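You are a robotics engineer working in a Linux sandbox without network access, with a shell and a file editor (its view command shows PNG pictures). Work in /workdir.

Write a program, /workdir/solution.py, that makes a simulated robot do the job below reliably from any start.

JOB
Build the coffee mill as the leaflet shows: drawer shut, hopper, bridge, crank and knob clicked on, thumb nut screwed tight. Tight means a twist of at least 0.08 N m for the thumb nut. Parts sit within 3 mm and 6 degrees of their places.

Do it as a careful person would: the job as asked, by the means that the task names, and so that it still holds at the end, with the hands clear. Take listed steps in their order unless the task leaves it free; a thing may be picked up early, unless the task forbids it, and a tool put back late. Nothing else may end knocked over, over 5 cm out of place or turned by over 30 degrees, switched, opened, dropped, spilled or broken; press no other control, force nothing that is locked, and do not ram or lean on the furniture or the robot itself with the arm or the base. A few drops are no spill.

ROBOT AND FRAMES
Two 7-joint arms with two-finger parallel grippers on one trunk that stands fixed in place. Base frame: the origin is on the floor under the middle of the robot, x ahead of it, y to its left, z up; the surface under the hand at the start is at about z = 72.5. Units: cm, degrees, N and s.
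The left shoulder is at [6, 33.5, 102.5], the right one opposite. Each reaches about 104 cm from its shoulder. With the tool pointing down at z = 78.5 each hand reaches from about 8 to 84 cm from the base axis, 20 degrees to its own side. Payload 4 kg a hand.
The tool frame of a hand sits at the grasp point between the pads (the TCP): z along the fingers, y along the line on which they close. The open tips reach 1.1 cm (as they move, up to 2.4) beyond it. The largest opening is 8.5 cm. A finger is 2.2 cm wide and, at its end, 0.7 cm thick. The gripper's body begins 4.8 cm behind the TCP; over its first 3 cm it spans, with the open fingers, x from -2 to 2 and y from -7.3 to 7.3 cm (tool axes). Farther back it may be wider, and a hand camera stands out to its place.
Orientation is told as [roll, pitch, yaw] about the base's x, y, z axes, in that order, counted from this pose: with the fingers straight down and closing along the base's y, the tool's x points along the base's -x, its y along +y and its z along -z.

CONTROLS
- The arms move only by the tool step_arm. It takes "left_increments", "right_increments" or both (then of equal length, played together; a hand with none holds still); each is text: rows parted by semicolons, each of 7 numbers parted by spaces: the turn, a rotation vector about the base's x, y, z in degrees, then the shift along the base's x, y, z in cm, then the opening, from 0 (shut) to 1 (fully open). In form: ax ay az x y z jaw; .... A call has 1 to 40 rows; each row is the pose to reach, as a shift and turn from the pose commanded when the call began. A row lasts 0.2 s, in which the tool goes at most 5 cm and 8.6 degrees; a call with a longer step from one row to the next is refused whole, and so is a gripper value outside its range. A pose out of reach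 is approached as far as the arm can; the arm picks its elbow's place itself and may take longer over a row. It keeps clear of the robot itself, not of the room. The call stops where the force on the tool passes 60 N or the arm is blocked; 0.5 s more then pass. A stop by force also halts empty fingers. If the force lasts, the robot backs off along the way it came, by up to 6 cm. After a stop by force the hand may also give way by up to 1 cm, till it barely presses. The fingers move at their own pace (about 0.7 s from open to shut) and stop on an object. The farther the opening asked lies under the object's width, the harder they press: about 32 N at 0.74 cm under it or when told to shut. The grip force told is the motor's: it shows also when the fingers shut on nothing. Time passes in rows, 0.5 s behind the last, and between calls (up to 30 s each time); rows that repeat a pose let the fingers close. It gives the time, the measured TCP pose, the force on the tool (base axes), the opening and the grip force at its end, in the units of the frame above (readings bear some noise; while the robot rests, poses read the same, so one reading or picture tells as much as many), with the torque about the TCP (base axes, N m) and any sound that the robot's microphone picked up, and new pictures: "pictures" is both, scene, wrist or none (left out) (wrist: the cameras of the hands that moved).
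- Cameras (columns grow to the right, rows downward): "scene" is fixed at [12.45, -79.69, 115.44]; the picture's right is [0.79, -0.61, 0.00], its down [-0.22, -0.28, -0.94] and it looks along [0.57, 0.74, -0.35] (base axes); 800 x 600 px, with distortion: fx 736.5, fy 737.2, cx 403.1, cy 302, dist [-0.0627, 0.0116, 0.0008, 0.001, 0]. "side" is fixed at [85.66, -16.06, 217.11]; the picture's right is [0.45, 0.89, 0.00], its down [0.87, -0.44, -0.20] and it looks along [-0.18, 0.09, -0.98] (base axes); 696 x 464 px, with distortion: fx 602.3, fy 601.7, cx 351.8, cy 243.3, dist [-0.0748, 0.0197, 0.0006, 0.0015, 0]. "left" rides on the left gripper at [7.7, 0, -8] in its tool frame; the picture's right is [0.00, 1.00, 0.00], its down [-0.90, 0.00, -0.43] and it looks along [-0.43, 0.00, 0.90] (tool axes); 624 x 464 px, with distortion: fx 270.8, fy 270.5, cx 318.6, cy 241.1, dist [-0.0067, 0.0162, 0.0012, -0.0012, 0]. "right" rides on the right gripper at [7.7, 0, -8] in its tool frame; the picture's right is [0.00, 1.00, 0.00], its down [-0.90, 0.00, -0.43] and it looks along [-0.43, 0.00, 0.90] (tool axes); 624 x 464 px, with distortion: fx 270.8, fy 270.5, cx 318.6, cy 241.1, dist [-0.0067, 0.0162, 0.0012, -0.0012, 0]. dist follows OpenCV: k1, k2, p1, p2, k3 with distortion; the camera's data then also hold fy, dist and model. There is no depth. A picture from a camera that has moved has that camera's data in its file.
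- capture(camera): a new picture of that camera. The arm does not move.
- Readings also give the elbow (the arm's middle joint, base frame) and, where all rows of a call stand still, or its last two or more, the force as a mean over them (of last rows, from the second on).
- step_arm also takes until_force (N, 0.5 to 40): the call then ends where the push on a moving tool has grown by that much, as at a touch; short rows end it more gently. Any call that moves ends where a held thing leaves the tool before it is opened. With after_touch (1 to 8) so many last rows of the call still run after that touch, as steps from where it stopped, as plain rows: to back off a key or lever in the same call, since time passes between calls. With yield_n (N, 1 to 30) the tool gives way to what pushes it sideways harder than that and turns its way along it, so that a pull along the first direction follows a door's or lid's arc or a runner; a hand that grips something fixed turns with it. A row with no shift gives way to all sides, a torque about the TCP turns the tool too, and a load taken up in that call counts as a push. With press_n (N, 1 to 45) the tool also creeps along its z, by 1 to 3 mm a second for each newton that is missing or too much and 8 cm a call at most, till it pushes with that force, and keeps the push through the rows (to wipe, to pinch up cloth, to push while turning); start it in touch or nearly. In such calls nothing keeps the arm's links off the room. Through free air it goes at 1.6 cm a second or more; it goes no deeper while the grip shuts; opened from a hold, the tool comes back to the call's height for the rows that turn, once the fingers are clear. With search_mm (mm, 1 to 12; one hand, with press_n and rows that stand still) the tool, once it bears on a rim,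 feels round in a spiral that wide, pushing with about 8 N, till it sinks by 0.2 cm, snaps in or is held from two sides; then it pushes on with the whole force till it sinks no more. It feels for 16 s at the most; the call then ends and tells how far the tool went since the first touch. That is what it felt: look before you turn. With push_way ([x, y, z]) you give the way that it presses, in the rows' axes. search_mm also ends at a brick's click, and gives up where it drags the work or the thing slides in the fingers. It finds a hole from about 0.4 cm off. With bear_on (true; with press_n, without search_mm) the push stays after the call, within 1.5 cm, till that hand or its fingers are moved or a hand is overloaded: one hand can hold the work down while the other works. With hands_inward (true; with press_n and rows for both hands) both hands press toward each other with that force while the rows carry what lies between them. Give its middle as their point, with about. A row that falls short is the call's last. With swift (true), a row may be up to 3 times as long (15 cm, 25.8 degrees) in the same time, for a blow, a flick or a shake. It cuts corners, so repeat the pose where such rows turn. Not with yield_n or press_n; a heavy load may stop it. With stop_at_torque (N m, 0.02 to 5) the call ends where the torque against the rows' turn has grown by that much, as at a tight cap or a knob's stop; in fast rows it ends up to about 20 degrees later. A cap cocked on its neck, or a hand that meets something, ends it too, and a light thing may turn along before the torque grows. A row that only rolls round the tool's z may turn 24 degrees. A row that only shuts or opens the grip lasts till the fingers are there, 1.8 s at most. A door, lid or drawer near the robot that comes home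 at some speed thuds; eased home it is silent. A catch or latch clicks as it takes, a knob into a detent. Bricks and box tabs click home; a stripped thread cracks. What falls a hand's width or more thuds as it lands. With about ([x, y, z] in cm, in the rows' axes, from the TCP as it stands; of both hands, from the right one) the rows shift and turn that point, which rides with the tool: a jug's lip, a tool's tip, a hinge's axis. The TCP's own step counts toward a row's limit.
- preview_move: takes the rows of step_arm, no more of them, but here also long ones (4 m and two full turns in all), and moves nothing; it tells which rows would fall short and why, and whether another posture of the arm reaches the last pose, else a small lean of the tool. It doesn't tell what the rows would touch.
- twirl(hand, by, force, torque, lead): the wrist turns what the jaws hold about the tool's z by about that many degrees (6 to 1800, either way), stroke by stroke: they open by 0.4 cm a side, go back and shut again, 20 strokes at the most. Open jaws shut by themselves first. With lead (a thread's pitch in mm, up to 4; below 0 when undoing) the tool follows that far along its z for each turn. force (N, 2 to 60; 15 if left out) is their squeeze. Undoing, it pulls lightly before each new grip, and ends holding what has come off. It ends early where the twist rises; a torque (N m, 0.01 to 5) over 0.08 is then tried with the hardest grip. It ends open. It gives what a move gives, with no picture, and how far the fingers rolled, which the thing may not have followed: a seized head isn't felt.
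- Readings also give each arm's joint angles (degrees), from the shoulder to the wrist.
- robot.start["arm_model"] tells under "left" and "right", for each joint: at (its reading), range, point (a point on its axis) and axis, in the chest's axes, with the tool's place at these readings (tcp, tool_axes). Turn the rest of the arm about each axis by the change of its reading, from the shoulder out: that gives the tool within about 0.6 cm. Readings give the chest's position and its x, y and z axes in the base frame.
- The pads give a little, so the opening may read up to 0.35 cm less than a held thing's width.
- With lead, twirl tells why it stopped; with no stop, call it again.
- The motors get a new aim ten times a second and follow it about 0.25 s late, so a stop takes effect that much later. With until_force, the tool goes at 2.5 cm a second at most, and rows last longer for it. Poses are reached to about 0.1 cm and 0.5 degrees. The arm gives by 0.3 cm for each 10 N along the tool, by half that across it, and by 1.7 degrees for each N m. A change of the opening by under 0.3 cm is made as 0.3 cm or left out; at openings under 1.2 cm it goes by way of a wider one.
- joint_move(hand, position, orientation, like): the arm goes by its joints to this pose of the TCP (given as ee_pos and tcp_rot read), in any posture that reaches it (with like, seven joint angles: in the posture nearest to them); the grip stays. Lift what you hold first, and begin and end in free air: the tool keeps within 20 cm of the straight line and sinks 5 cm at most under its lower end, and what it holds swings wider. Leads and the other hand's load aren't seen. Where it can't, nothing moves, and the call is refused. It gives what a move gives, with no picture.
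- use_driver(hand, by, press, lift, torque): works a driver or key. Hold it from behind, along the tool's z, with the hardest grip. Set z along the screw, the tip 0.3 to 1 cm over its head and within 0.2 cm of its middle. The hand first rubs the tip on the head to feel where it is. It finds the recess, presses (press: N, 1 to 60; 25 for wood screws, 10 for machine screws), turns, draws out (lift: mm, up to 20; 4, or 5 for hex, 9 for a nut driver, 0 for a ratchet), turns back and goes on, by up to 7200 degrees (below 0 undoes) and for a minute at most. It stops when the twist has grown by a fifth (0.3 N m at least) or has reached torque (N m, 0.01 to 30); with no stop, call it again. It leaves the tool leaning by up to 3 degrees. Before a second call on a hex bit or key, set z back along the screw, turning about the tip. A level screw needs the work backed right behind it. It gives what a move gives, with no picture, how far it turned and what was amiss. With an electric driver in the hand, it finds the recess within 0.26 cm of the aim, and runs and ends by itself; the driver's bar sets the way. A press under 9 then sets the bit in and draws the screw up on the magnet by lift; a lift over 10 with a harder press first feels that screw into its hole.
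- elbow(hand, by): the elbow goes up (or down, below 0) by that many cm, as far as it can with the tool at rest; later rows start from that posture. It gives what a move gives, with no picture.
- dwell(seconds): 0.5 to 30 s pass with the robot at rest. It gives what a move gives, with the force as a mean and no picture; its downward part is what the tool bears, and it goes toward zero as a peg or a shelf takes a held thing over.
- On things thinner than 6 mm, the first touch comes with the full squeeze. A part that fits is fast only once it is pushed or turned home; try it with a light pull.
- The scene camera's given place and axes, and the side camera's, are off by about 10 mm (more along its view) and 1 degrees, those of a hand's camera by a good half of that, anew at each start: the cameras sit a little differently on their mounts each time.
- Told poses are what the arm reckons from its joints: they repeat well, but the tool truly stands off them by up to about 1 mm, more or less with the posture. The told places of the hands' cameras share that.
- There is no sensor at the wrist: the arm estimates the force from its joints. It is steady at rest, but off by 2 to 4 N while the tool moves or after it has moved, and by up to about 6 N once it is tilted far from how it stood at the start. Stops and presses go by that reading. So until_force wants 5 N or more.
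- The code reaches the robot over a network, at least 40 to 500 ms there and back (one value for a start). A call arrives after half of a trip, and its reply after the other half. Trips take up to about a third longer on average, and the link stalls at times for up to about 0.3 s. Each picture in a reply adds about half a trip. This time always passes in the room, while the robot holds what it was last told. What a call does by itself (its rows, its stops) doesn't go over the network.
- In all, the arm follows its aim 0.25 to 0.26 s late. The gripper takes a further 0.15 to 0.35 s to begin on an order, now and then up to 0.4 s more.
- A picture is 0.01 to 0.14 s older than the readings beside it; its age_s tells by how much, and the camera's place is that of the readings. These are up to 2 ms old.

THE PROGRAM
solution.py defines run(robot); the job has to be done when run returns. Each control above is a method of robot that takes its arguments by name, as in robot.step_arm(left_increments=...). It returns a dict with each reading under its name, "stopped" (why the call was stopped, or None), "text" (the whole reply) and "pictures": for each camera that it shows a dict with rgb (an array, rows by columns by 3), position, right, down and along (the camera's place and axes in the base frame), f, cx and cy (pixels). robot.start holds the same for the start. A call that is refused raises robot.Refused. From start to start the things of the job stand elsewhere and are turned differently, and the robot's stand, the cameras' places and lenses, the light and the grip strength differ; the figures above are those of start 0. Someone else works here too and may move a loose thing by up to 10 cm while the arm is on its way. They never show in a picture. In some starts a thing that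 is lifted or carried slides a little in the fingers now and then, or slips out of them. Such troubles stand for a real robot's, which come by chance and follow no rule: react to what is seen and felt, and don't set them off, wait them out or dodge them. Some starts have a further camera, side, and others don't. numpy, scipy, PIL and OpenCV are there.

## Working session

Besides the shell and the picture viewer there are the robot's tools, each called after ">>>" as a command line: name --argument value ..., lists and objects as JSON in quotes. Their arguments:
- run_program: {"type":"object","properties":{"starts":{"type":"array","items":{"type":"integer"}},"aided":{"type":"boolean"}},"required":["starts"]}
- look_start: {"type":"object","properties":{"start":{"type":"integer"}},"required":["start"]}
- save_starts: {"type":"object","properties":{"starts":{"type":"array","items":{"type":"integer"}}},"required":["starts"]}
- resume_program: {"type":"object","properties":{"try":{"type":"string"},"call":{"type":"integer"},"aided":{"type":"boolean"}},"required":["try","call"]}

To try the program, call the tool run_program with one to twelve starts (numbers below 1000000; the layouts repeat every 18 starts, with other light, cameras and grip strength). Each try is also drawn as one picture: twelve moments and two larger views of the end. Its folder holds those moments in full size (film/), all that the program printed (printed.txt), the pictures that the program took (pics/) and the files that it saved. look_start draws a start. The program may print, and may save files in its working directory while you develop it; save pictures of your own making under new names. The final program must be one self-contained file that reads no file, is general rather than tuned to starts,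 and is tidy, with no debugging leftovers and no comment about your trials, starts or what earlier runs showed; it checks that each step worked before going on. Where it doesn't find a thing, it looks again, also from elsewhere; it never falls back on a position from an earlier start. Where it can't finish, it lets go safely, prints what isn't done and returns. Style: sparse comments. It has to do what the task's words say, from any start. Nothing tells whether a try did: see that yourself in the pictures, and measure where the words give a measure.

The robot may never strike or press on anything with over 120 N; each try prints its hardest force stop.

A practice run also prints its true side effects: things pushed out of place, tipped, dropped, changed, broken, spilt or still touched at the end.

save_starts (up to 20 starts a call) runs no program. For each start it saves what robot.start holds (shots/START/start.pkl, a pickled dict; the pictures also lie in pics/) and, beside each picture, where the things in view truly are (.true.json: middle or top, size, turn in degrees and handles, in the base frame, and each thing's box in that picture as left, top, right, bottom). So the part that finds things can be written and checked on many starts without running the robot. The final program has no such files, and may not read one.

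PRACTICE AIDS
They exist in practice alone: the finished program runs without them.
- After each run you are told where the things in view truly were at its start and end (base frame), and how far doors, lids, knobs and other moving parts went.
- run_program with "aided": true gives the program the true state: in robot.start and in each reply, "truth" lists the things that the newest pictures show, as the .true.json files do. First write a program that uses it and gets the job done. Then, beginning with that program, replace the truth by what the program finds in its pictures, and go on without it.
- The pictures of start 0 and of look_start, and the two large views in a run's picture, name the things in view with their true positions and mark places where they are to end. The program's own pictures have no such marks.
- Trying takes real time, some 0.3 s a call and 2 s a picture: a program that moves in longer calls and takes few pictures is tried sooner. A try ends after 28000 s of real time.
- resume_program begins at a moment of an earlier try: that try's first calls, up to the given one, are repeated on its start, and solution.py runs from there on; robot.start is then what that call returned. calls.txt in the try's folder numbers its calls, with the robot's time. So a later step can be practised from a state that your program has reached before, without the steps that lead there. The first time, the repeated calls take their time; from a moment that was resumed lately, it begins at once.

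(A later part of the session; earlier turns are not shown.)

```bash
cd /workdir && cat src/c_vision.py src/d_scene.py
```

```text
from b_shapes import *


# ---------------------------------------------------------------- pictures

def sample(image, pixels):
    spots = pixels.reshape(-1, 2).astype(np.float32)
    values = cv2.remap(image, np.resize(spots, (len(spots) // 512 + 1, 512, 2)), None, cv2.INTER_LINEAR)
    return values.reshape(-1, *image.shape[2:])[:len(spots)].reshape(*pixels.shape[:-1], *image.shape[2:])


class View:
    """A hand camera's picture. mount is that camera's correction, shared by all its pictures."""

    def __init__(self, picture, mount, gap):
        axes = Rotation.from_matrix(np.array([picture[k] for k in ("right", "down", "along")]).T).as_matrix()
        self.told = Pose(picture["position"], axes)
        self.tool = self.told @ CAMERA.inv()
        self.mount = mount
        self.focal = np.array([picture["f"], picture.get("fy", picture["f"])])
        self.centre = np.array([picture["cx"], picture["cy"]])
        self.dist = picture.get("dist", np.zeros(5))
        smooth = cv2.GaussianBlur(np.asarray(picture["rgb"], np.float32)[:, :, :3], (0, 0), 0.7)
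        self.slope_x = cv2.Sobel(smooth, -1, 1, 0, scale=1 / 8)
        self.slope_y = cv2.Sobel(smooth, -1, 0, 1, scale=1 / 8)
        self.tint = np.log(smooth + 8) @ np.float32([[1, 0, 0], [-1, -1, 1], [0, 1, 0]])
        self.maps = {}
        self.clear = np.pad(np.ones(np.subtract(smooth.shape[:2], 8), np.float32), 4)
        half, tip = gap / 2, tip_reach(gap)
        link = [(x, y, z) for x in (-1.4, 1.4) for y, z in ((half, tip - 3.8), (half + 2.2, tip - 4.3), (half / 3 + 5.7, -6.8), (0, -6.8))]
        palm = grid((-2, 2), (-3.5, 3.5), (-6.5, -4.8))
        for corners in [block.corners for block in finger_blocks(gap)[:4]] + [link, np.multiply(link, (1, -1, 1)), palm]:
            self.cover(self.tool @ corners)
        fingers = cv2.erode(np.uint8(self.clear == 0), np.ones((15, 15), np.uint8), borderValue=0) > 0
        self.tint -= np.float32((np.median(self.tint[fingers], 0) - FINGERS) * WHITE_BALANCE)

    def cover(self, corners):
        hull = cv2.convexHull(np.round(self.project(corners)).astype(np.int32))
        cv2.polylines(cv2.fillConvexPoly(self.clear, hull, 0), [hull], True, 0, 5)

    def without(self, things):
        """The same view with these (shape, pose) pairs masked out."""
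        twin = copy.copy(self)
        twin.clear = self.clear.copy()
        for shape, pose in things:
            for solid in shape.solids:
                if not solid.cut:
                    twin.cover(pose @ solid.corners)
        return twin

    def held_at(self, tool):
        """The same picture as if the tool had stood there."""
        twin = copy.copy(self)
        twin.told, twin.tool = tool @ CAMERA, tool
        return twin

    def pose(self, extra=0.0):
        d = self.mount + extra
        return self.told @ Pose(d[:3], turn(d[3:]))

    def project(self, points, extra=0.0):
        q = self.pose(extra).inv() @ points
        depth = np.maximum(q[..., 2], 0.3)
        x, y = np.clip(q[..., 0] / depth, -5, 5), np.clip(q[..., 1] / depth, -5, 5)
        k1, k2, p1, p2, k3 = self.dist
        r2 = np.minimum(x * x + y * y, 2.5)
        gain = 1 + r2 * (k1 + r2 * (k2 + r2 * k3))
        bent = (x * gain + 2 * p1 * x * y + p2 * (r2 + 2 * x * x), y * gain + 2 * p2 * x * y + p1 * (r2 + 2 * y * y))
        return np.stack(bent, -1) * self.focal + self.centre

    def cells(self, points):
        pixels = np.round(self.project(points)).astype(int)
        return tuple(np.clip(pixels[..., 1 - k], 0, self.clear.shape[k] - 1) for k in (0, 1))

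    def coloured(self, colour, points):
        """For each point, whether it shows in that colour, and whether it shows at all."""
        if colour not in self.maps:
            self.maps[colour] = cv2.inRange(self.tint, *colour) > 0
        cells = self.cells(points)
        return np.array([self.maps[colour][cells] * self.clear[cells], self.clear[cells]])

    def tint_at(self, points):
        cells = self.cells(points)
        shown = self.clear[cells] > 0
        return np.median(self.tint[cells][shown], 0) if shown.mean() > 0.5 else np.full(3, np.nan)

    def outline(self, shape, pose, grain=0.02):
        """The shape's visible edge points: indices, outline flags, pixels and normals in the picture."""
        index, outer = shape.seen_from(pose.inv() @ self.pose().p, grain)
        pixels = self.project(pose @ shape.points[index])
        along = self.project(pose @ (shape.points[index] + 0.05 * shape.tangents[index])) - pixels
        return index, outer, pixels, along[:, ::-1] * (1, -1) / (norm(along)[:, None] + 1e-9)

    def edge_map(self, blur):
        """For each of eight directions, how near a clear edge of that direction is."""
        if blur not in self.maps:
            gx, gy = self.slope_x, self.slope_y
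            xx, xy, yy = (gx * gx).sum(2), (gx * gy).sum(2), (gy * gy).sum(2)
            strength, angle = np.sqrt(xx + yy), np.arctan2(2 * xy, xx - yy) / 2
            pixels = np.stack(np.meshgrid(*map(np.arange, strength.shape[::-1])), -1)
            across = np.stack([np.cos(angle), np.sin(angle)], -1)
            ridge = (strength >= sample(strength, pixels + across)) & (strength >= sample(strength, pixels - across))
            edges = strength ** 2 / (strength ** 2 + 25) * ridge
            disc = cv2.getStructuringElement(cv2.MORPH_ELLIPSE, (2 * blur + 1,) * 2)
            layers = [cv2.dilate(np.float32(edges * np.cos(angle - k * np.pi / 8) ** 16), disc) for k in range(8)]
            self.maps[blur] = np.float16([cv2.GaussianBlur(layer, (0, 0), 0.7 * blur) for layer in layers])
        return self.maps[blur]

    def scores(self, shape, pose, shifts, blur):
        """A rough match for the pose at each of the shifts, as a sum and the most it could be."""
        index, outer, _, normals = self.outline(shape, pose, 0.03 * blur)
        stride = len(index) // 70 + 1
        weight = np.where(outer[::stride], 1.0, 0.4) * stride
        layer = np.round(np.arctan2(normals[::stride, 1], normals[::stride, 0]) / np.pi * 8).astype(int) % 8
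        rows, cols = self.cells(pose @ shape.points[index[::stride]] + shifts[:, None])
        clear = self.clear[rows, cols]
        return (self.edge_map(blur)[layer, rows, cols] * clear) @ weight, clear @ weight

    def find_edges(self, shape, pose, reach):
        """For each visible edge point: the offset of the likeliest edge in the picture, how clear that is, and the point's weight."""
        index, outer, pixels, normals = self.outline(shape, pose)
        offsets = span(np.ceil(reach) + 1, 0.5)
        spots = pixels[:, None] + normals[:, None] * offsets[:, None]
        gx, gy, nx, ny = sample(self.slope_x, spots), sample(self.slope_y, spots), *normals.T[:, :, None, None]
        strength, along = norm(gx * nx + gy * ny), norm(gx * ny - gy * nx)
        straight = strength ** 2 / (strength ** 2 + along ** 2 + 1e-3)
        peak = np.zeros(strength.shape, bool)
        peak[:, 1:-1] = (strength[:, 1:-1] >= strength[:, :-2]) & (strength[:, 1:-1] > strength[:, 2:])
        clear = strength ** 2 / (strength ** 2 + 25) * straight ** 3 * peak * sample(self.clear, spots)
        best = np.clip((clear * strength ** 0.3 * np.exp(-(offsets / reach) ** 2)).argmax(1), 2, len(offsets) - 3)
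        rows = np.arange(len(best))
        a, b, c = (strength[rows, best + k] for k in (-2, 0, 2))
        offset = offsets[best] + np.clip((a - c) / (2 * np.minimum(a - 2 * b + c, -1e-3)), -0.5, 0.5)
        weight = np.where(outer, 1.0, 0.45) * (sample(self.clear, pixels) > 0.99)
        return shape.points[index], pixels, normals, offset, clear[rows, best], weight


# How far a fit may stray: cm along, and degrees about, x, y and z.
FREE = (3.0, 3.0, 3.0, 30.0, 30.0, 30.0)
LEVEL = (3.0, 3.0, 1e-5, 1e-4, 1e-4, 30.0)
GRIPPED = (0.004, 0.03, 0.3, 0.2, 3.0, 0.2)
SEATED = (1.0, 1.0, 1.0, 0.5, 0.5, 20.0)
SLIDING = (1.0, 1.0, 1e-5, 1e-4, 1e-4, 0.2)
MOUNT = (0.5, 0.5, 0.7, 0.7, 0.7, 0.7)


def fit(shape, start, views, spread=FREE, reaches=(6, 4, 3, 2, 2, 1.5), pivot=None, calibrate=False):
    """Moves the shape's edges onto those in the pictures; calibrate corrects the camera's mount as well."""
    size = 12 if calibrate else 6
    prior = 1 / np.concatenate([spread, MOUNT])[:size] ** 2
    steps = (np.eye(12) * np.tile([0.01] * 3 + [0.1] * 3, 2))[:size]
    pivot = start @ shape.middle if pivot is None else pivot
    strayed = np.concatenate([np.zeros(6), views[0].mount])

    def placed(d):
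        return start.turned(d[3:6], pivot).moved(d[:3])

    for reach in reaches:
        pose, nearby = placed(strayed), [placed(strayed + d) for d in steps]
        rows = []
        for view in views:
            points, pixels, normals, offset, clear, weight = view.find_edges(shape, pose, reach)
            slopes = [((view.project(near @ points, d[6:]) - pixels) * normals).sum(1) / d.sum() for near, d in zip(nearby, steps)]
            rows.append((np.array(slopes).T, offset, clear * weight))
        slopes, offset, clear = (np.concatenate(c) for c in zip(*rows))
        change = np.zeros(size)
        for width in (reach, reach * 0.6, reach * 0.4, reach * 0.3):
            weight = clear / (1 + ((offset - slopes @ change) / width) ** 2) ** 2 / (0.5 * reach) ** 2
            change = np.linalg.solve((slopes.T * weight) @ slopes + np.diag(prior), slopes.T @ (weight * offset) - prior * strayed[:size])
        strayed[:size] += change
        views[0].mount[:] = strayed[6:]
    return placed(strayed)


def colour_share(colour, points, views):
    hits, shown = sum(view.coloured(colour, points).sum(-1) for view in views)
    return hits / (shown + 5)


def likeness(shape, points, views):
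    return np.clip(0.3 + 1.4 * colour_share(shape.colour, points, views), 0, 1)


def support(shape, pose, views, slack=1.0):
    """How much of the shape's outline the pictures bear out, and how much of it is in sight."""
    *_, offset, clear, weight = (np.concatenate(c) for c in zip(*(view.find_edges(shape, pose, 2 * slack) for view in views)))
    return np.array([(weight * clear * np.exp(-(offset / slack) ** 2 / 2)).sum(), weight.sum()])


def match(shape, pose, views, slack=1.0):
    """The share of the outline that is borne out, lessened where the colour is wrong."""
    found, shown = support(shape, pose, views, slack)
    return found / (shown + 8) * likeness(shape, pose @ shape.inside, views)


def outdoes(shape, pose, other, views):
    """Whether the pose matches clearly better than the other, and not just by showing less of its outline."""
    return (match(shape, pose, views) > match(shape, other, views) + 0.08
            and support(shape, pose, views)[0] > 1.08 * support(shape, other, views)[0])


def best_fit(shape, starts, views, spread=FREE, pivot=None):
    """The best of the fits from several starting poses, and its match."""
    rough = [fit(shape, start, views, spread, (5, 4, 3), pivot) for start in starts]
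    rough.sort(key=lambda pose: -match(shape, pose, views, 1.5))
    fine = [fit(shape, pose, views, spread, (3, 2, 2, 1.5), pivot) for pose in rough[:3]]
    return max(((pose, match(shape, pose, views)) for pose in fine), key=lambda found: found[1])


def search(shape, poses, shifts, views, blur, count, apart):
    """The likeliest few of the poses, each tried at all the shifts, that lie apart."""
    found = []
    for pose in poses:
        probes = pose @ shape.inside[:12] + shifts[:, None]
        showing = [view for view in views if view.clear[view.cells(probes[::5])].any()]
        colour = likeness(shape, probes, showing) if showing else np.zeros(1)
        likely = colour > 0.5
        if likely.any():
            hits, most = np.sum([view.scores(shape, pose, shifts[likely], blur) for view in showing], 0)
            score = hits / (most + 15) * colour[likely]
            found += [(score[k], pose.moved(shifts[likely][k])) for k in np.argsort(-score)[:8]]
    best, corners = [], grid(*zip(shape.low, shape.high))
    for _, pose in sorted(found, key=lambda item: -item[0]):
        if len(best) < count and all(norm(pose @ corners - other @ corners).max() > apart for other in best):
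            best.append(pose)
    return best
from c_vision import *


# ---------------------------------------------------------------- the things on the table

@dataclass(eq=False)
class Thing:
    shape: Shape
    pose: Pose = None
    period: float = 180                # of its symmetry about z; 0 where it is round
    rests: tuple = ((0, 0, 0),)        # turns that give the ways it can lie, the usual one first
    margin: float = 0.1                # the room that it is given
    slew: float = 180                  # how far it may be turned from facing the robot

    @property
    def middle(self):
        return self.pose @ self.shape.middle

    def spins(self, step):
        return np.arange(0, 360, self.period or step)

    def lying(self, rest):
        """The thing, turned like that, on z = 0 with its middle over the origin."""
        R = turn(rest)
        return Pose(-R @ self.shape.middle * (1, 1, 0) - UP * (self.shape.points @ R[2]).min(), R)

    def attitudes(self, rest, step):
        pose = self.lying(rest)
        angles = np.arange(0, max(self.period, 1) if abs(pose.R[2, 2]) > 0.99 else 360, step)
        return [spin(angle) @ pose for angle in angles if abs(wrap(angle)) <= self.slew]


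@dataclass
class Hold:
    point: tuple                       # between the pads
    width: float
    depths: tuple                      # how far the finger tips may reach past that point
    stance: tuple = (0, 0, 0)          # the hand's turn from pointing down and closing along y
    pitch: float = 0.0                 # the best lean about the closing line
    spread: float = 1.8                # how much wider the fingers open
    flip: float = 0.0                  # the cost of turning the camera to the other side

    @property
    def opening(self):
        return min(OPEN, self.width + self.spread)


@dataclass(eq=False)
class Part(Thing):
    name: str = ""
    side: int = 0                      # the half of the table that is searched first
    holds: tuple = ()                  # the one that takes it to its seat, then one that sets it upright
    seat: tuple = (0, 0, 0)            # its place, in the case's frame
    way: tuple = (0, 0, 1)             # the direction that it comes from
    entry: float = 0.0                 # how far from its seat it is free of the mill
    slack: float = 0.45                # how far from its seat it may rest before it is pushed or turned home
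    snap: tuple = None                 # the gap and the height of the finger tips that press it home
    sure: float = 0.5                  # the match that ends a search for it
    last: Pose = None                  # where it was before it got lost

    def grips(self):
        """Costs, holds and tool poses in the part's frame."""
        for rank, hold in enumerate(self.holds):
            flips = (0, 180) if self.period == 360 or norm(hold.point[:2]) else (0,)
            for angle, flip, pitch, depth in grid(self.spins(15), flips, np.arange(-165, 181, 15), hold.depths):
                R = turn(hold.stance) @ turn((0, 0, flip)) @ turn((0, pitch, 0)) @ TOOL_DOWN
                cost = 3 * rank + abs(pitch - hold.pitch) / 15 + 3 * (hold.depths[0] - depth) + max(0, -pitch) / 40 + hold.flip * (flip > 0)
                yield cost, hold, spin(angle) @ Pose(hold.point, R).backed(tip_reach(hold.width) - depth)


def make_parts():
    upright, sideways, upturned, flanks = (0, 0, 0), (0, 90, 0), (180, 0, 0), ((90, 0, 0), (-90, 0, 0))
    low = (0.5, 0.3, 0.1, -0.1)
    return [
        Part(CASE, name="case", period=90, holds=[Hold((0, -4.05, 7.3), 4.0, (0.8,), spread=2.2)]),
        Part(DRAWER, name="drawer", side=1, period=360, seat=(0, -5.36, 1.2), way=(0, -1, 0), entry=9.6, slack=6.5, sure=0.42,
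             holds=[Hold((0, 1.6, 2.0), 7.4, (0.8,), stance=(0, 0, -90), flip=2.5)]),
        Part(RING, name="ring", side=1, period=0, rests=(upright, sideways, upturned), seat=(0, 0, 6.2), entry=2.0, slack=0.3,
             holds=[Hold((0, 0, 2.6), 4.06, (0.5, 0.2)), Hold((0, 0, 1.0), 4.06, (0.8, 0.5), pitch=135)]),
        Part(SPINDLE, name="spindle", side=1, period=0, rests=(upright, (0, 96, 0)), seat=(0, 0, 5.4), entry=3.8, slack=0.3, sure=0.42,
             holds=[Hold((0, 0, 8.0), 0.98, (1.0, 0.4, 0.1))]),
        Part(HOPPER, name="hopper", side=-1, period=0, rests=(upright, (0, 66, 0), upturned), seat=(0, 0, 8.2), entry=8.4, snap=(7.9, 4.0),
             holds=[Hold((0, -4.2, 3.6), 0.4, (0.8,), stance=(5.5, 0, 0)), Hold((0, 0, 0.1), 5.96, (0.6, 0.3), pitch=135)]),
        Part(BRIDGE, name="bridge", side=1, period=180, rests=(upright, flanks[0], upturned), seat=(0, 0, 11.45), entry=5.1, snap=(1.5, 2.08),
             holds=[Hold((0, 0, 1.4), 2.14, (0.85, 0.5, 0.1, -0.3)), Hold((0, 0, 2.58), 2.14, (0.55, 0.35), (0, 0, 90), pitch=75)]),
        Part(COLLAR, name="collar", side=-1, period=0, rests=(upright, sideways), seat=(0, 0, 13.55), entry=3.0, slack=0.35,
             holds=[Hold((0, 0, 0.5), 2.9, (0.3, 0.1, -0.1, -0.3))]),
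        Part(CRANK, name="crank", side=-1, period=360, rests=(upright, *flanks, upturned), seat=(0, 0, 14.35), entry=2.2, snap=(1.1, 1.17),
             holds=[Hold((0, 0, 0.7), 1.92, low), Hold((7.7, 0, 2.42), 0.64, (0.35, 0.2), (0, 0, 90), pitch=75)]),
        Part(NUT, name="nut", side=-1, period=0, rests=(upright, sideways, (0, 140, 0)), seat=(0, 0, 15.65), entry=0.95, slack=0.85,
             holds=[Hold((0, 0, 0.7), 2.34, low)]),
        Part(KNOB, name="knob", side=-1, period=0, rests=((0, 78, 0), upright, (0, 120, 0), (0, 160, 0)), seat=(7.7, 0, 15.4), entry=1.2, snap=(0.0, 3.5),
             holds=[Hold((0, 0, 2.3), 2.68, (0.9, 0.6, 0.3), pitch=60)]),
    ]


def tiles(x, y):
    """The middles of 10 cm squares that reach this far each way."""
    return grid(np.arange(-x, x + 1, 10), np.arange(-y, y + 1, 10))


class Scene:
    def __init__(self, parts):
        self.boards = [Thing(shape, margin=0.0) for shape in BOARDS]
        self.beakers = [Thing(shape, period=0, margin=0.8) for shape in BEAKERS]
        self.leaflet = Thing(LEAFLET, rests=((0, 20, 0),), margin=0.8, slew=35)
        self.socket = Thing(SOCKET)
        self.backdrop, self.supports = self.boards + [self.leaflet], self.boards + parts[:1]
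        self.things = self.backdrop + self.beakers + [self.socket] + parts

    def known(self, skip=()):
        return [thing for thing in self.things if thing.pose and thing not in skip]

    def centre(self):
        return np.mean([board.pose.p[:2] for board in self.boards], 0)

    def clearance(self, points, skip=()):
        """How far each point is from the nearest thing, up to a few cm."""
        room = np.full(len(points), 8.0)
        for thing in self.known(skip):
            local = thing.pose.inv() @ points
            near = (np.abs(local - thing.shape.middle) < thing.shape.high - thing.shape.middle + 8).all(1)
            if near.any():
                room[near] = np.minimum(room[near], -thing.shape.depth(local[near]) - thing.margin)
        return room

    def room(self, points, skip=()):
        return np.minimum(points[:, 2] - TABLE, self.clearance(points, skip))

    def free_ground(self, part):
        """A spot on a board near the part, with as much room as there is."""
        spots = np.concatenate([board.pose @ grid(span(4, 2), span(8, 2), [0.8]) for board in self.boards])
        return spots[np.argmax(self.clearance(spots + UP, [part, *self.boards]) - 0.1 * norm(spots - part.middle))]

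    def ground(self, point):
        """The height of the table, the board or the lid under the point."""
        tops = [(TABLE + t.shape.high[2], t) for t in self.supports if t.pose]
        return max([TABLE] + [z for z, t in tops if z < point[2] + 1 and t.shape.depth(t.pose.inv() @ (*point[:2], z - 0.4)) > 0])

    def footing(self, part, pose):
        """One where the pose rests on something, less where it floats or has sunk into things."""
        if self.socket.pose and norm(pose.p - self.socket.pose.p) < 0.6:
            return 1.0
        points = pose @ part.shape.points[::2]
        sunk = next((h for h in span(1.5, 0.1) if self.room(points + (h - 0.2) * UP, [part, self.socket]).min() > -0.25), 1.5)
        return 0.5 + 0.5 * np.exp(-4 * max(0, abs(sunk) - 0.35) ** 2)

    def open_views(self, views, point, skip):
        """The views without the things that stand between the camera and the point."""
        things = self.known([*skip, *self.backdrop])
        return [view.without([(t.shape, t.pose) for t in things if norm(t.middle - view.told.p) < norm(point - view.told.p) + 1])
                for view in views]

    def detect(self, thing, views, area, rests, height=TABLE):
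        """Where the thing may lie within those tiles: poses with their matches, the best first."""
        shape, others = thing.shape, self.known([thing, *self.backdrop])
        views = [view.without([(t.shape, t.pose) for t in others if (t.pose @ t.shape.points)[:, 2].max() > height + 0.6]) for view in views]
        step = min(75 / shape.radius, 30)
        poses = [flat(x, y, height + 0.4) @ pose for rest in rests for pose in thing.attitudes(rest, step) for x, y in area]
        found = []
        for rough in search(shape, poses, grid(np.arange(-4.5, 5), np.arange(-4.5, 5), [0]), views, 4, 8, max(2, 0.6 * shape.radius)):
            turned = [rough.turned((0, 0, a), rough @ shape.middle) for a in span(step / 2, step / 4)]
            for start in search(shape, turned, grid(span(1, 0.25), span(1, 0.25), (-0.4, 0.4)), views, 2, 1, 0):
                pose = fit(shape, start, views, (1, 1, 0.2, 2, 2, 10), (3, 2, 2))
                if self.clearance(pose @ shape.middle[None], [thing, self.socket, *self.boards]) > -0.6:
                    found.append((pose, match(shape, pose, views)))
        return sorted(found, key=lambda item: -item[1])

    def place(self, thing, views, area):
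        """Finds a big thing that stands flat on the table."""
        found = self.detect(thing, views, area, thing.rests)
        if not found:
            raise Trouble("the case, the boards and the leaflet were not all seen")
        pose = found[0][0]
        thing.pose = flat(*pose.p[:2], TABLE, pose.yaw) @ Pose(R=turn(thing.rests[0]))

    def spot(self, thing, views, area, height=TABLE):
        """The thing's pose if it lies there in its usual way, else None."""
        return next((pose for pose, score in self.detect(thing, views, area, thing.rests[:1], height) if score > 0.2), None)

    def refine(self, part, guess, views):
        """The part's pose from close views, and its match; it may lean on a board's edge."""
        shape, middle = part.shape, guess @ part.shape.middle
        turns = span(30, 6) if part.period or 45 < guess.tilt < 170 else [0]
        starts = search(shape, [guess.turned((0, 0, a), middle) for a in turns], grid(span(1.6, 0.2), span(1.6, 0.2), span(0.4, 0.4)), views, 3, 3, 0.7)
        lean = np.degrees(0.8 / shape.radius)
        starts += [start.turned(turn((0, 0, a)) @ (lean, 0, 0), start @ shape.middle) for start in starts[:1] for a in range(0, 360, 60)]
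        pose, score = best_fit(shape, starts + [guess], views)
        ground = self.ground(pose.p)
        if pose.tilt < 6 and abs(pose.p[2] - ground) < 0.3:
            level = fit(shape, flat(*pose.p[:2], ground, pose.yaw), views, LEVEL, (3, 2, 1.5))
            if match(shape, level, views) > score - 0.03:
                return level, score
        return pose, score * self.footing(part, pose)

    def other_rests(self, part, pose, views):
        """The best fits of the part at that place in each of the ways it can lie."""
        middle = pose @ part.shape.middle
        spot = flat(*middle[:2], self.ground(middle))
        for rest in part.rests:
            poses = [spot @ attitude for attitude in part.attitudes(rest, 10)]
            for start in search(part.shape, poses, grid(span(1.2, 0.3), span(1.2, 0.3), [0]), views, 3, 2, part.shape.radius):
                yield self.refine(part, start, views)
```

```bash
cd /workdir && cat src/e_robot.py
```

```text
from d_scene import *


# ---------------------------------------------------------------- arms

EASY = np.array([-20.0, 40.0, -45.0, 75.0, 25.0, 75.0, 70.0])


class Arm:
    def __init__(self, model, chest):
        self.zero = np.array(model["at"])
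        self.low, self.high = np.array(model["range"], float).T + np.outer((1, -1), (4, 4, 4, 12, 4, 4, 4))
        self.points, self.axes = chest @ model["point"], np.array(model["axis"]) @ chest.R.T
        self.tool = chest @ Pose(model["tcp"], np.array(model["tool_axes"]).T)
        self.roll_sense = np.sign(self.axes[6] @ self.tool.R[:, 2])

    def forward(self, joints):
        moved, points, axes = Pose(), [], []
        for point, axis, angle in zip(self.points, self.axes, joints - self.zero):
            points.append(moved @ point)
            axes.append(moved.R @ axis)
            R = turn(axis * angle)
            moved = moved @ Pose(point - R @ point, R)
        return moved @ self.tool, np.array(points), np.array(axes)

    def solve(self, target, joints, any_roll=False):
        """The posture that the arm comes to from these joint angles, or None."""
        joints, free = np.array(joints, float), np.ones(7)
        for _ in range(30):
            tool, points, axes = self.forward(joints)
            twist = swing(tool.R[:, 2], target.R[:, 2]) if any_roll else turn_of(target.R @ tool.R.T)
            miss = np.concatenate([target.p - tool.p, 30 * np.radians(twist)])
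            if norm(miss) < 0.3:
                joints[6] = wrap(joints[6] + self.roll_sense * Pose(R=tool.R.T @ target.R).yaw)
                return joints
            slopes = np.hstack([np.cross(axes, tool.p - points), 30 * axes]).T * free
            step = np.degrees(slopes.T @ np.linalg.solve(slopes @ slopes.T + 2 * np.eye(6), miss))
            wanted = joints + step * min(1, 15 / max(np.abs(step).max(), 1e-9))
            joints = np.clip(wanted, self.low, self.high)
            free = np.where(wanted != joints, 0.2, free)
        return None

    def strain(self, *poses):
        """How awkward these poses are for the arm; infinite where one is out of reach."""
        joints, worst = EASY, 0.0
        for pose in poses:
            joints = self.solve(pose, joints, any_roll=True)
            if joints is None or abs(joints[6]) > 160:
                return np.inf
            worst = max(worst, norm(joints - EASY) / 120 + max(0, 30 - joints[3]) / 15 + max(0, abs(joints[5]) - 100) / 15)
        return worst


def line(a, b, step, angle=8.0, long_way=False):
    """Poses from a to b; the tool may roll the long way round."""
    tip = swing(a.R[:, 2], b.R[:, 2])
    roll = Pose(R=(turn(tip) @ a.R).T @ b.R).yaw
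    roll -= np.copysign(360, roll) * long_way
    count = int(np.ceil(max(norm(b.p - a.p) / step, np.hypot(norm(tip), roll) / angle, 1)))
    return [Pose(a.p + (b.p - a.p) * k, turn(tip * k) @ a.R @ turn((0, 0, roll * k))) for k in np.arange(1, count + 1) / count]


class Link:
    """Calls the robot's controls and counts the clicks that it hears."""

    def __init__(self, robot):
        self.robot, self.clicks = robot, 0

    def __call__(self, control, **arguments):
        try:
            reply = getattr(self.robot, control)(**arguments)
        except self.robot.Refused as refusal:
            raise Trouble(f"{control} was refused: {refusal}")
        self.clicks += any("heard" in text and ("snap" in text or "click" in text) for text in reply.get("text", "").split("\n"))
        return reply


class Hand:
    def __init__(self, link, name, scene):
        self.link, self.name, self.scene, robot = link, name, scene, link.robot
        self.side = 1 if name == "left" else -1
        self.arm = Arm(robot.start["arm_model"][name], Pose(robot.start["chest position"], np.array(robot.start["chest axes"]).T))
        self.mount, self.offset = np.zeros(6), np.zeros(3)
        self.load = self.hold = self.held = None
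        self.parked = False
        self.read(robot.start)
        self.aim, self.jaw = self.at, self.gap

    def read(self, reply):
        rot = Rotation.from_euler("xyz", reply[self.name + "_tcp_rot"], degrees=True).as_matrix()
        self.at = Pose(np.array(reply[self.name + "_ee_pos"]) + self.offset, rot @ TOOL_DOWN)
        self.gap = reply[self.name + "_finger_gap"]
        self.joints = np.array(reply[self.name + "_joint angles"])
        return reply

    def play(self, poses, jaw=None, **options):
        """Runs the poses as rows and tells whether they were cut short."""
        self.jaw, self.parked = self.jaw if jaw is None else jaw, False
        opening = np.clip(self.jaw / OPEN, 0, 1)
        rows = "; ".join(" ".join(f"{v:.3f}" for v in (*turn_of(p.R @ self.aim.R.T), *(p.p - self.aim.p), opening)) for p in poses)
        reply = self.read(self.link("step_arm", **{self.name + "_increments": rows}, **options))
        cut = bool(reply["stopped"]) or "out of reach" in reply["text"] or norm(self.at.p - poses[-1].p) > 0.8
        self.aim = self.at if cut or "press_n" in options else poses[-1]
        if self.load and ("left the tool" in reply["text"] or self.gap < 0.5 * self.hold.width):
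            part, self.load = self.load, None
            part.pose, part.last = None, self.at @ self.held
            raise Slip(f"the {part.name} slipped out of the fingers")
        return cut

    def run(self, poses, jaw=None, **options):
        size = 40 if all(norm(turn_of(pose.R @ poses[0].R.T)) < 80 for pose in poses) else 21
        return any(self.play(poses[k:k + size], jaw, **options) for k in range(0, len(poses), size))

    def go(self, target, speed=2.0, jaw=None, **options):
        return self.run(line(self.aim, target, speed, min(8, 5 * speed)), jaw, **options)

    def grip(self, gap):
        self.play([self.aim], gap)

    def spread(self, gap):
        """Sets the empty fingers, first backing off to where that touches nothing."""
        if not self.load and abs(gap - self.jaw) > 0.2:
            spots = (self.aim.backed(d) for d in np.arange(0, 12, 0.5))
            spot = next((s for s in spots if all(self.room(s, g) > 0.6 for g in np.linspace(self.gap, gap, 4))), self.aim.raised(8))
            if norm(spot.p - self.aim.p) > 0:
                self.go(spot)
            self.grip(gap)

    def room(self, tool, gap=None, skip=()):
        """How much room the hand and its load have to spare at that pose."""
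        points, need = hand_points(round(self.gap if gap is None else gap, 1))
        spare = (self.scene.room(tool @ points, [*skip, self.load]) - need).min()
        if self.load:
            spare = min(spare, self.scene.room(tool @ self.held @ self.load.shape.points[::4], [*skip, self.load]).min())
        return spare

    def follows(self, poses, joints=None):
        """Whether the arm can follow the poses with its links clear of the table and the things."""
        def spare(joints):
            elbow, wrist = self.arm.forward(joints)[1][[3, 5]]
            return min(elbow[2] - TABLE - 16, self.scene.room(np.linspace(elbow, wrist, 6), [self.load]).min() - 5.5)

        least, joints = (min(0, spare(self.joints) - 0.5), self.joints) if joints is None else (0, joints)
        for pose in poses:
            joints = self.arm.solve(pose, joints)
            if joints is None or spare(joints) < least:
                return False
        return True

    def connects(self, a, b):
        """Whether the arm can go up from one pose and over to the other."""
        joints, high = self.arm.solve(a, EASY, any_roll=True), a.raised(max(3, b.p[2] - a.p[2]))
        return joints is not None and any(self.follows([a, high] + line(high, b, 8, 15, long_way), joints) for long_way in (False, True))

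    def route(self, target):
        """Rows along the lowest free way to the target, or None."""
        least = min(1.0, self.room(self.aim), self.room(target)) - 0.1
        for rise in (0, 2, 4, 7, 11, 16, 22) if self.room(target) > -0.2 else ():
            for way in (UP, np.array([-0.6, 0, 0.8]))[:1 + (rise > 0)]:
                for first, second in ((1, 0), (0, 1), (1, 1))[:3 if rise else 1]:
                    a, b = self.aim.moved(way * rise * first), target.moved(way * rise * second)
                    for long_way in (False, True):
                        def path(step, angle):
                            return (line(self.aim, a, step) * first * (rise > 0) + line(a, b, step, angle, long_way)
                                    + line(b, target, step) * second)

                        rows = path(2.5 if self.load else 4.5, 8)
                        if self.follows(rows):
                            if all(self.room(pose) > least for pose in path(1.0, 4)):
                                return rows
                            break
        return None

    def travel(self, target, gap=OPEN):
        self.spread(gap)
        rows = self.route(target)
        if rows is None or self.run(rows + rows[-1:]):
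            raise Trouble(f"the {self.name} hand found no free way")

    def free_spot(self, pose, way, gap, least=1.0):
        """The nearest pose along the way from there with a finger's breadth to spare."""
        spots = (pose.moved(way * d) for d in np.arange(least, 12, 0.5))
        return next((spot for spot in spots if self.room(spot, gap) > 1.0), pose.moved(way * max(least, 4)))

    def withdraw(self, way=None, speed=1.5):
        return self.go(self.free_spot(self.aim, -self.aim.R[:, 2] if way is None else way, self.gap), speed)

    def release(self):
        part, self.load = self.load, None
        part.pose = self.at @ self.held
        self.grip(min(OPEN, self.hold.width + 1.2))
        self.withdraw()

    def park(self):
        if not self.parked:
            for way in (UP, (-0.6, 0, 0.8), (-0.9, 0, 0.4)):
                high = self.aim.moved(np.multiply(way, max(0, TABLE + 29 - self.aim.p[2]) / way[2]))
                if self.follows(line(self.aim, high, 4)):
                    break
            self.go(high, 4.5)
            self.read(self.link("joint_move", hand=self.name, position=[36.0, 42.0 * self.side, TABLE + 33],
                                orientation=[0.0, 0.0, 70.0 * self.side], like=[-55.0, 20.0, -55.0, 100.0, 15.0, 75.0, 110.0]))
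            self.aim, self.parked = self.at, True

    def look(self):
        view = View(self.link("capture", camera=self.name)["pictures"][self.name], self.mount, self.gap)
        self.offset += 0.3 * (view.tool.p - self.at.p)
        self.aim = self.at = view.tool
        return view

    def look_at(self, point, distance, yaw, pitch):
        """A view of the point, with the tool leaning or farther off where it must; None if there is no such place."""
        self.spread(OPEN)
        outward = np.cross(unit((point - self.arm.points[0]) * (1, 1, 0)), UP)
        for extra, lean, more in sorted(grid((0, 3, 7, 12), (0, 15, 30, 45), (0, 30)), key=lambda o: o[0] / 3 + o[1] / 15 + o[2] / 20):
            R = turn(outward * lean) @ turn((0, 0, self.side * (yaw + more))) @ turn((0, pitch, 0)) @ TOOL_DOWN
            pose = Pose(point - R @ (CAMERA @ (0, 0, distance + extra)), R)
            rows = self.room(pose) > 1.2 and self.arm.strain(pose) < 2.6 and self.route(pose)
            if rows:
                self.run(rows + rows[-1:])
                return self.look()
        return None

    def survey(self, point, distance, angles=((0, 15, 0), (0, 135, 0))):
        """Views of the point; each angle is an extra distance, a yaw and a pitch."""
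        angles = angles[::-1] if self.joints[6] < 70 else angles
        views = [view for view in (self.look_at(point, distance + extra, yaw, pitch) for extra, yaw, pitch in angles) if view]
        if not views:
            raise Trouble(f"the {self.name} hand cannot get a view there")
        return views
```

```bash
cd /workdir && sed -n 1,300p src/f_job.py
```

```text
from e_robot import *


# ---------------------------------------------------------------- the job

WHOLE_TABLE, MID_TABLE = (55, 0) + tiles(25, 55), (55, 0) + tiles(15, 45)


class Job:
    def __init__(self, robot):
        self.link = Link(robot)
        self.parts = make_parts()
        self.case, self.drawer, self.ring, self.spindle, self.hopper, self.bridge, self.collar, self.crank, self.nut, self.knob = self.parts
        self.scene = Scene(self.parts)
        self.left, self.right = self.hands = [Hand(self.link, name, self.scene) for name in ("left", "right")]
        self.mill, self.done = [self.case], []
        self.chance, self.boldness, self.shaken = np.random.default_rng(0), 0.0, False

    def other(self, hand):
        return self.right if hand is self.left else self.left

    def use(self, hand):
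        self.other(hand).park()
        return hand

    def turns(self):
        return sorted(self.hands, key=lambda hand: hand.parked)

    def nearer(self, point):
        return self.left if point[1] > self.case.pose.p[1] / 2 else self.right

    # ------------------------------------------------------------ looking

    def overview(self, hand):
        views = []
        for x, y in ((42, 36), (58, 36), (60, 12), (42, 12)):
            self.use(hand).travel(tool_pose((x, hand.side * y, TABLE + 25.5)))
            views.append(hand.look())
        return views

    def board_views(self, hand):
        middle = self.scene.boards[hand is self.right].middle
        views = (self.use(hand).look_at(middle + (x, 0, 0), 28, yaw, 0) for x, yaw in ((-6, 100), (12, 100), (13, 15), (-9, 15)))
        return [view for view in views if view]

    def take_stock(self):
        scene = self.scene
        for thing in scene.things:
            thing.pose = None
        far = [view for hand in self.turns() for view in self.overview(hand)]
        for board in scene.boards:
            scene.place(board, far, MID_TABLE)
        scene.place(self.case, far, scene.centre() + tiles(10, 10))
        close, near = [], {}
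        for hand in self.turns():
            close += self.calibrate(hand, far)
            near[hand.side] = self.board_views(hand)
        self.find_front(far + close)
        scene.place(scene.leaflet, far + near[1] + near[-1], scene.centre() + (35, 0) + tiles(15, 20))
        for thing in scene.backdrop:
            thing.pose = fit(thing.shape, thing.pose, far + near[1] + near[-1], LEVEL, (12, 8, 5, 3, 2))
        for beaker in scene.beakers:
            beaker.pose = scene.spot(beaker, near[-1], scene.boards[1].middle[:2] + (20, -25) + tiles(20, 10))
        for part in sorted(self.parts[1:], key=lambda p: -p.shape.radius):
            area = scene.boards[part.side < 0].middle[:2] + tiles(20, 20)
            part.pose = scene.spot(part, near[part.side], area, TABLE + 0.5 * (part is self.spindle))
            if part is self.spindle and part.pose:
                scene.socket.pose = flat(*part.pose.p[:2], TABLE + 1.0)

    def calibrate(self, hand, far):
        """Corrects the camera's mount from views of the case's lid."""
        views = self.use(hand).survey(self.case.pose @ (0, 0, 8.2), 18, ((2, 0, -22), (0, 0, 0), (6, 90, 0), (0, 90, 22), (0, 180, 0)))
        before = hand.mount.copy()
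        pose = fit(LID, self.case.pose, views, LEVEL, (24, 16, 10, 6, 4, 3), calibrate=True)
        pose = fit(LID, pose, views + [view for view in far if view.mount is hand.mount], LEVEL, (12, 8, 5, 3, 2, 2, 1.5, 1.5), calibrate=True)
        if len(views) < 4 or match(LID, pose, views) < 0.45:
            hand.mount[:] = before
            raise Trouble("the case is not where it was seen")
        self.case.pose = pose
        return views

    def find_front(self, views):
        """Turns the case's pose so that its front is the face with the brass label, or else a face that was not seen."""
        def labelled(pose):
            facing = [view for view in views if unit(view.told.p - pose @ LABEL.mean(0)) @ pose.R[:, 1] < -0.2]
            contrasts = np.array([(view.tint_at(pose @ LABEL) - view.tint_at(pose @ BESIDE_LABEL)) @ (0, -1, 1) for view in facing])
            return np.nansum(np.minimum(contrasts, 0.8) - 0.25) / (len(facing) + 1)

        self.case.pose = max((self.case.pose @ spin(angle) for angle in self.case.spins(90)), key=labelled)

    def follow_mill(self, views, trust=1.0):
        """Measures the case anew, and moves what is on it along. Returns how far that was."""
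        old = self.case.pose
        views = self.scene.open_views(views, old @ (0, 0, 6), [self.case] + [hand.load for hand in self.hands])
        if max(view.clear[view.cells(old @ LID.points)].mean() for view in views) < 0.25:
            return 0.0
        pose = fit(LID, old, views, LEVEL, (8, 5, 3, 2, 1.5))
        for turns, reach, step, blur in ((span(6, 2), 2, 0.2, 2), (span(45, 5), 12, 0.5, 4)):
            starts = search(LID, [old @ spin(a) for a in turns], grid(span(reach, step), span(reach, step), [0]), views, blur, blur, reach / 8)
            other = best_fit(LID, starts + [pose], views, LEVEL)[0]
            pose = other if outdoes(LID, other, pose, views) else pose
            if match(LID, pose, views) > 0.42:
                break
        if match(LID, pose, views) < 0.35:
            raise Trouble("the mill is not where it was")
        shift, twist = pose.p - old.p, wrap(pose.yaw - old.yaw, 90)
        if norm(shift) > 0.4 or abs(twist) > 2.5:
            if trust < 1 and not outdoes(LID, pose, old, views):
                return 0.0
            trust = 1
        self.case.pose = flat(*(old.p + trust * shift)[:2], TABLE, old.yaw + trust * twist)
        for part in self.mill[1:]:
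            part.pose = self.case.pose @ old.inv() @ part.pose
        return norm(shift) + abs(twist) / 8

    def inspect(self, hand, part, guess):
        """The part's pose near the guess, and its match. Of poses that match alike, the one that explains most edges wins."""
        middle = guess @ part.shape.middle
        views = self.scene.open_views(hand.survey(middle, 14 + 1.2 * part.shape.radius), middle, [part, self.scene.socket])
        fits = [self.scene.refine(part, guess, views)]
        if guess is not part.pose or fits[0][1] < part.sure:
            fits += self.scene.other_rests(part, fits[0][0], views)
        least = 0.8 * max(score for _, score in fits)
        return max((found for found in fits if found[1] >= least), key=lambda found: support(part.shape, found[0], views) @ (1, -0.2))

    def guesses(self, part):
        """Places to look for the part: where it was, then round there and on the lid, then all over the table."""
        def likeliest(views, area, count):
            found = self.scene.detect(part, views, area, part.rests)
            found += self.scene.detect(part, views, self.case.pose.p[:2] + tiles(5, 5), part.rests, TABLE + 7.8)
            return [pose for pose, _ in sorted(found, key=lambda item: -item[1])[:count]]

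        if part.pose:
            part.last = part.pose
            yield part.pose
        if part.last:
            centre = np.clip(part.last @ part.shape.middle, (30, -55, TABLE), (80, 55, TABLE))
            views = self.use(self.nearer(centre)).survey(centre, 30, ((0, 15, 12), (0, 105, 0), (0, 195, 12)))
            yield from likeliest(views, centre[:2] + tiles(20, 20), 2)
        yield from likeliest([view for hand in self.turns() for view in self.overview(hand) + self.board_views(hand)], WHOLE_TABLE, 4)

    def find(self, part):
        best = None, 0.35
        for guess in self.guesses(part):
            try:
                found = self.inspect(self.use(self.nearer(guess @ part.shape.middle)), part, guess)
            except Trouble:
                continue
            best = max(best, found, key=lambda item: item[1])
            if best[1] > part.sure:
                break
        part.pose = best[0]
        if not part.pose:
            raise Trouble(f"the {part.name} was not found")

    # ------------------------------------------------------------ picking up and setting down

    def ranked(self, options):
        return sorted(options, key=lambda option: option[0] + self.boldness * self.chance.random())

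    def place_for(self, hand, part, hold, grip, start, places):
        """The easiest of the places for that grip, with its cost. A place is a cost and the part's poses on the way there."""
        options = []
        for cost, poses in self.ranked(places):
            tools, gaps = [pose @ grip for pose in poses], (hold.width, min(OPEN, hold.width + 1.2))
            if options and cost > options[0][0] + 1.5:
                break
            if tools[0].tilt > 80 and all(hand.room(tool, gap, [part]) > 0 for tool in tools for gap in gaps):
                cost += hand.arm.strain(*tools)
                options += [(cost, poses[0], tools[-1])] * int(cost < np.inf)
        return next(((cost, pose) for cost, pose, tool in self.ranked(options) if hand.connects(start, tool)), (np.inf, None))

    def plan(self, hand, part, places):
        """The easiest hold, grip and place that work together, or None."""
        best = np.inf, None
        grips = [(cost + (180 - tilt) / 30, hold, grip) for cost, hold, grip in part.grips() if (tilt := (part.pose @ grip).tilt) > 85]
        for cost, hold, grip in self.ranked(grips):
            tool = part.pose @ grip
            if cost > best[0] - 1.2:
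                break
            if hand.room(tool, hold.width, [part]) <= 0 or any(hand.room(tool.backed(d), hold.opening) <= 0 for d in (0, 1, 2, 4, 6)):
                continue
            cost += hand.arm.strain(tool, tool.backed(5))
            cost += 2 * max(0, 0.6 - hand.room(tool.backed(1), hold.opening, [part]))
            if cost < best[0] - 0.4:
                extra, place = self.place_for(hand, part, hold, grip, tool, places(part, hold, grip))
                best = min(best, (cost + extra, (hand, part, hold, grip, place)), key=lambda option: option[0])
        return best[1]

    def seat_places(self, part, hold, grip):
        """The crank may point anywhere, as it can be turned afterwards. A ring on its side does not show which end is its top."""
        if hold is not part.holds[0] or part is self.ring and part.pose.tilt > 45:
            return []
        turns = [(abs(a) / 45, a) for a in range(-180, 180, 30)] if part is self.crank else [(0, a) for a in part.spins(20)]
        return [(cost, [self.seat(part, out) @ spin(angle) for out in (part.slack, part.entry + 1.5)]) for cost, angle in turns]

    def rest_places(self, part, hold, grip):
        """On or just over a free spot, as nearly upright as the grip allows."""
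        spot, lean = Pose(self.scene.free_ground(part)), unit(swing(grip.R[:, 2], -UP))
        return [(tilt / 5 + 1.5 * lift, [spot.raised(lift) @ spin(angle) @ part.lying(lean * tilt)])
                for tilt, lift, angle in grid(np.arange(0, 106, 15), (0, 1.5, 3), np.arange(0, 360, 30))]

    def pick(self, hand, part, hold, grip):
        tool = part.pose @ grip
        self.use(hand).travel(hand.free_spot(tool, -tool.R[:, 2], hold.opening, 5), hold.opening)
        views = self.scene.open_views([hand.look()], part.middle, [part, self.scene.socket])
        again = fit(part.shape, part.pose, views, LEVEL)
        if match(part.shape, again, views) < 0.2 or norm(again @ part.shape.middle - part.middle) > 0.6:
            raise Trouble(f"the {part.name} has moved")
        hand.run(line(hand.aim, tool.backed(1), 1.2) + line(tool.backed(1), tool, 0.35), until_force=8)
        if norm(hand.at.p - tool.p) > 0.35:
            raise Trouble(f"the fingers met something on the way to the {part.name}")
        hand.grip(0)
        if abs(hand.gap - hold.width) > min(0.45, 0.7 * hold.width):
            raise Trouble(f"the fingers did not get hold of the {part.name}")
        hand.load, hand.hold, hand.held = part, hold, grip.inv()
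        hand.withdraw(UP, 0.7)

    def put_down(self, hand, pose):
        tool = pose @ hand.held.inv()
        hand.travel(hand.free_spot(tool, UP, hand.gap))
        hand.go(tool.raised(-0.05), 0.3, until_force=7)
        hand.release()

    def pushes(self, part):
        """Costs, points within the part and directions of pushes that give it more room."""
        scene, points = self.scene, part.pose @ part.shape.points[::4]
        under = [part] + scene.boards * int(points[:, 2].min() > TABLE + 0.6)
        for angle in range(0, 360, 30):
            way = spin(angle) @ (1, 0, 0)
            now, *later = (scene.clearance(points + d * way, under) for d in range(4))
            if np.min(later) > min(now.min(), 0) - 0.1:
                cost = 0.4 * min(norm(part.middle + 3 * way - board.middle) for board in scene.boards) - 3 * np.log(later[-1].clip(0) + 0.3).mean()
                for point in part.pose @ part.shape.inside:
                    yield cost + 0.3 * point[2] + 0.3 * abs(np.cross(way, point - part.middle)[2]), point, angle

    def plan_push(self, hand, part):
        """Where the shut finger tips begin and end the best push, or None."""
        tips = hand_points(0)[0]
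        for _, point, angle in self.ranked(self.pushes(part)):
            way = spin(angle) @ (1, 0, 0)
            for lean, yaw in itertools.product([(0, 0, 0)] + [spin(angle + a) @ (25, 0, 0) for a in range(0, 360, 90)], (90, 270, 0, 180)):
                touch = tool_pose(point - 0.25 * UP, angle + yaw, lean).backed(tip_reach(0))
                if hand.room(touch, 0, [part]) > 0.1:
                    first = next(tool for d in np.arange(1, 30, 0.5) if part.shape.depth(part.pose.inv() @ (tool := touch.moved(-d * way)) @ tips).max() < -0.5)
                    way_in = [first.backed(d) for d in (6, 4, 2, 0)] + [first.moved(d * way) for d in (1, 2, 3, 4)]
                    if all(hand.room(tool, 0, [part]) > 0.1 for tool in way_in) and hand.arm.strain(way_in[0], way_in[-1]) < 2.6:
                        return first, way_in[-1]
        return None

    def nudge(self, hand, part):
        push = self.plan_push(hand, part)
        if not push:
            raise Trouble(f"the {part.name} cannot be reached")
        self.use(hand).travel(push[0].backed(6), 0.0)
        if not hand.go(push[0], 0.7, until_force=8):
            hand.go(push[1], 0.4, until_force=8)
            hand.go(hand.aim.moved(0.15 * (push[0].p - push[1].p)))
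        hand.go(hand.aim.backed(6))

    def check_grip(self, hand, views):
        """Measures whether the load has slid down or swung round between the pads. Returns about how far."""
        tool = spin(np.degrees(np.arctan2(*hand.at.R[:2, 1]))) @ Pose(R=hand.at.R)
        shape, views, pivot = hand.load.shape, [view.held_at(tool) for view in views], tool @ (0, 0, tip_reach(hand.gap) - 0.6)
        old = tool @ hand.held
        held = fit(shape, old, views, GRIPPED, (4, 3, 2, 1.5), pivot)
        slid = search(shape, [held.turned((0, a, 0), pivot) for a in span(24, 2)], np.outer(span(1.5, 0.1), UP), views, 2, 3, 0.2)
        other, score = best_fit(shape, [held] + slid, views, GRIPPED, pivot)
        if score < 0.18 - 0.1 * self.boldness:
            raise Trouble(f"the {hand.load.name} has shifted in the fingers")
        held = other if outdoes(shape, other, held, views) else held
        shown = np.cross(held @ old.inv() @ pivot - pivot, unit(pivot - views[0].told.p))
        change = max(1.4 * norm(shown), norm(turn_of(held.R @ old.R.T)) / 7)
        if change > 0.28:
            hand.held = tool.inv() @ held
        return change

    # ------------------------------------------------------------ the case

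    def bench_cost(self, pose):
        """How poor a place this is for building, with the case's front to the robot."""
        scene, boards = self.scene, self.scene.boards
        foot = pose @ grid(span(6.5, 1.3), span(6.5, 1.3), [0.5])
        lane = pose @ grid(span(4.5, 1.5), np.arange(-20, -6, 1.5), [2.5])
        from_boards = scene.clearance(foot, [thing for thing in scene.things if thing not in boards]).min()
        from_parts = scene.clearance(np.concatenate([foot, lane]), [self.case, *boards]).min()
        if from_boards < 0.3 or from_parts < 1.0:
            return np.inf
        strain = max(hand.arm.strain(tool_pose(pose @ (0, 0, 23), 70 * hand.side)) for hand in self.hands)
        astray = max(0, abs(pose.p[0] - scene.centre()[0] - 2) - 3)
        return 2 * strain + 0.25 * astray + 0.3 * max(0, 1.5 - from_boards) + 0.2 * max(0, 7 - from_parts) + abs(wrap(pose.yaw + 90)) / 40

    def place_case(self):
        case = self.case
        case.pose = case.pose or flat(*case.last.p[:2], TABLE, case.last.yaw)
        spots = [flat(x, y, TABLE, -90) for x, y in self.scene.centre() + grid(np.arange(-7.5, 10, 1.5), span(9, 1.5))]
        bench = min(spots, key=self.bench_cost)
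        for _ in range(4):
            hand = self.use(self.left if case.pose.p[1] > 0 else self.right)
            views = hand.survey(case.pose @ (0, 0, 8.2), 18, ((2, 0, -22), (0, 90, 0), (0, 180, 0)))
```

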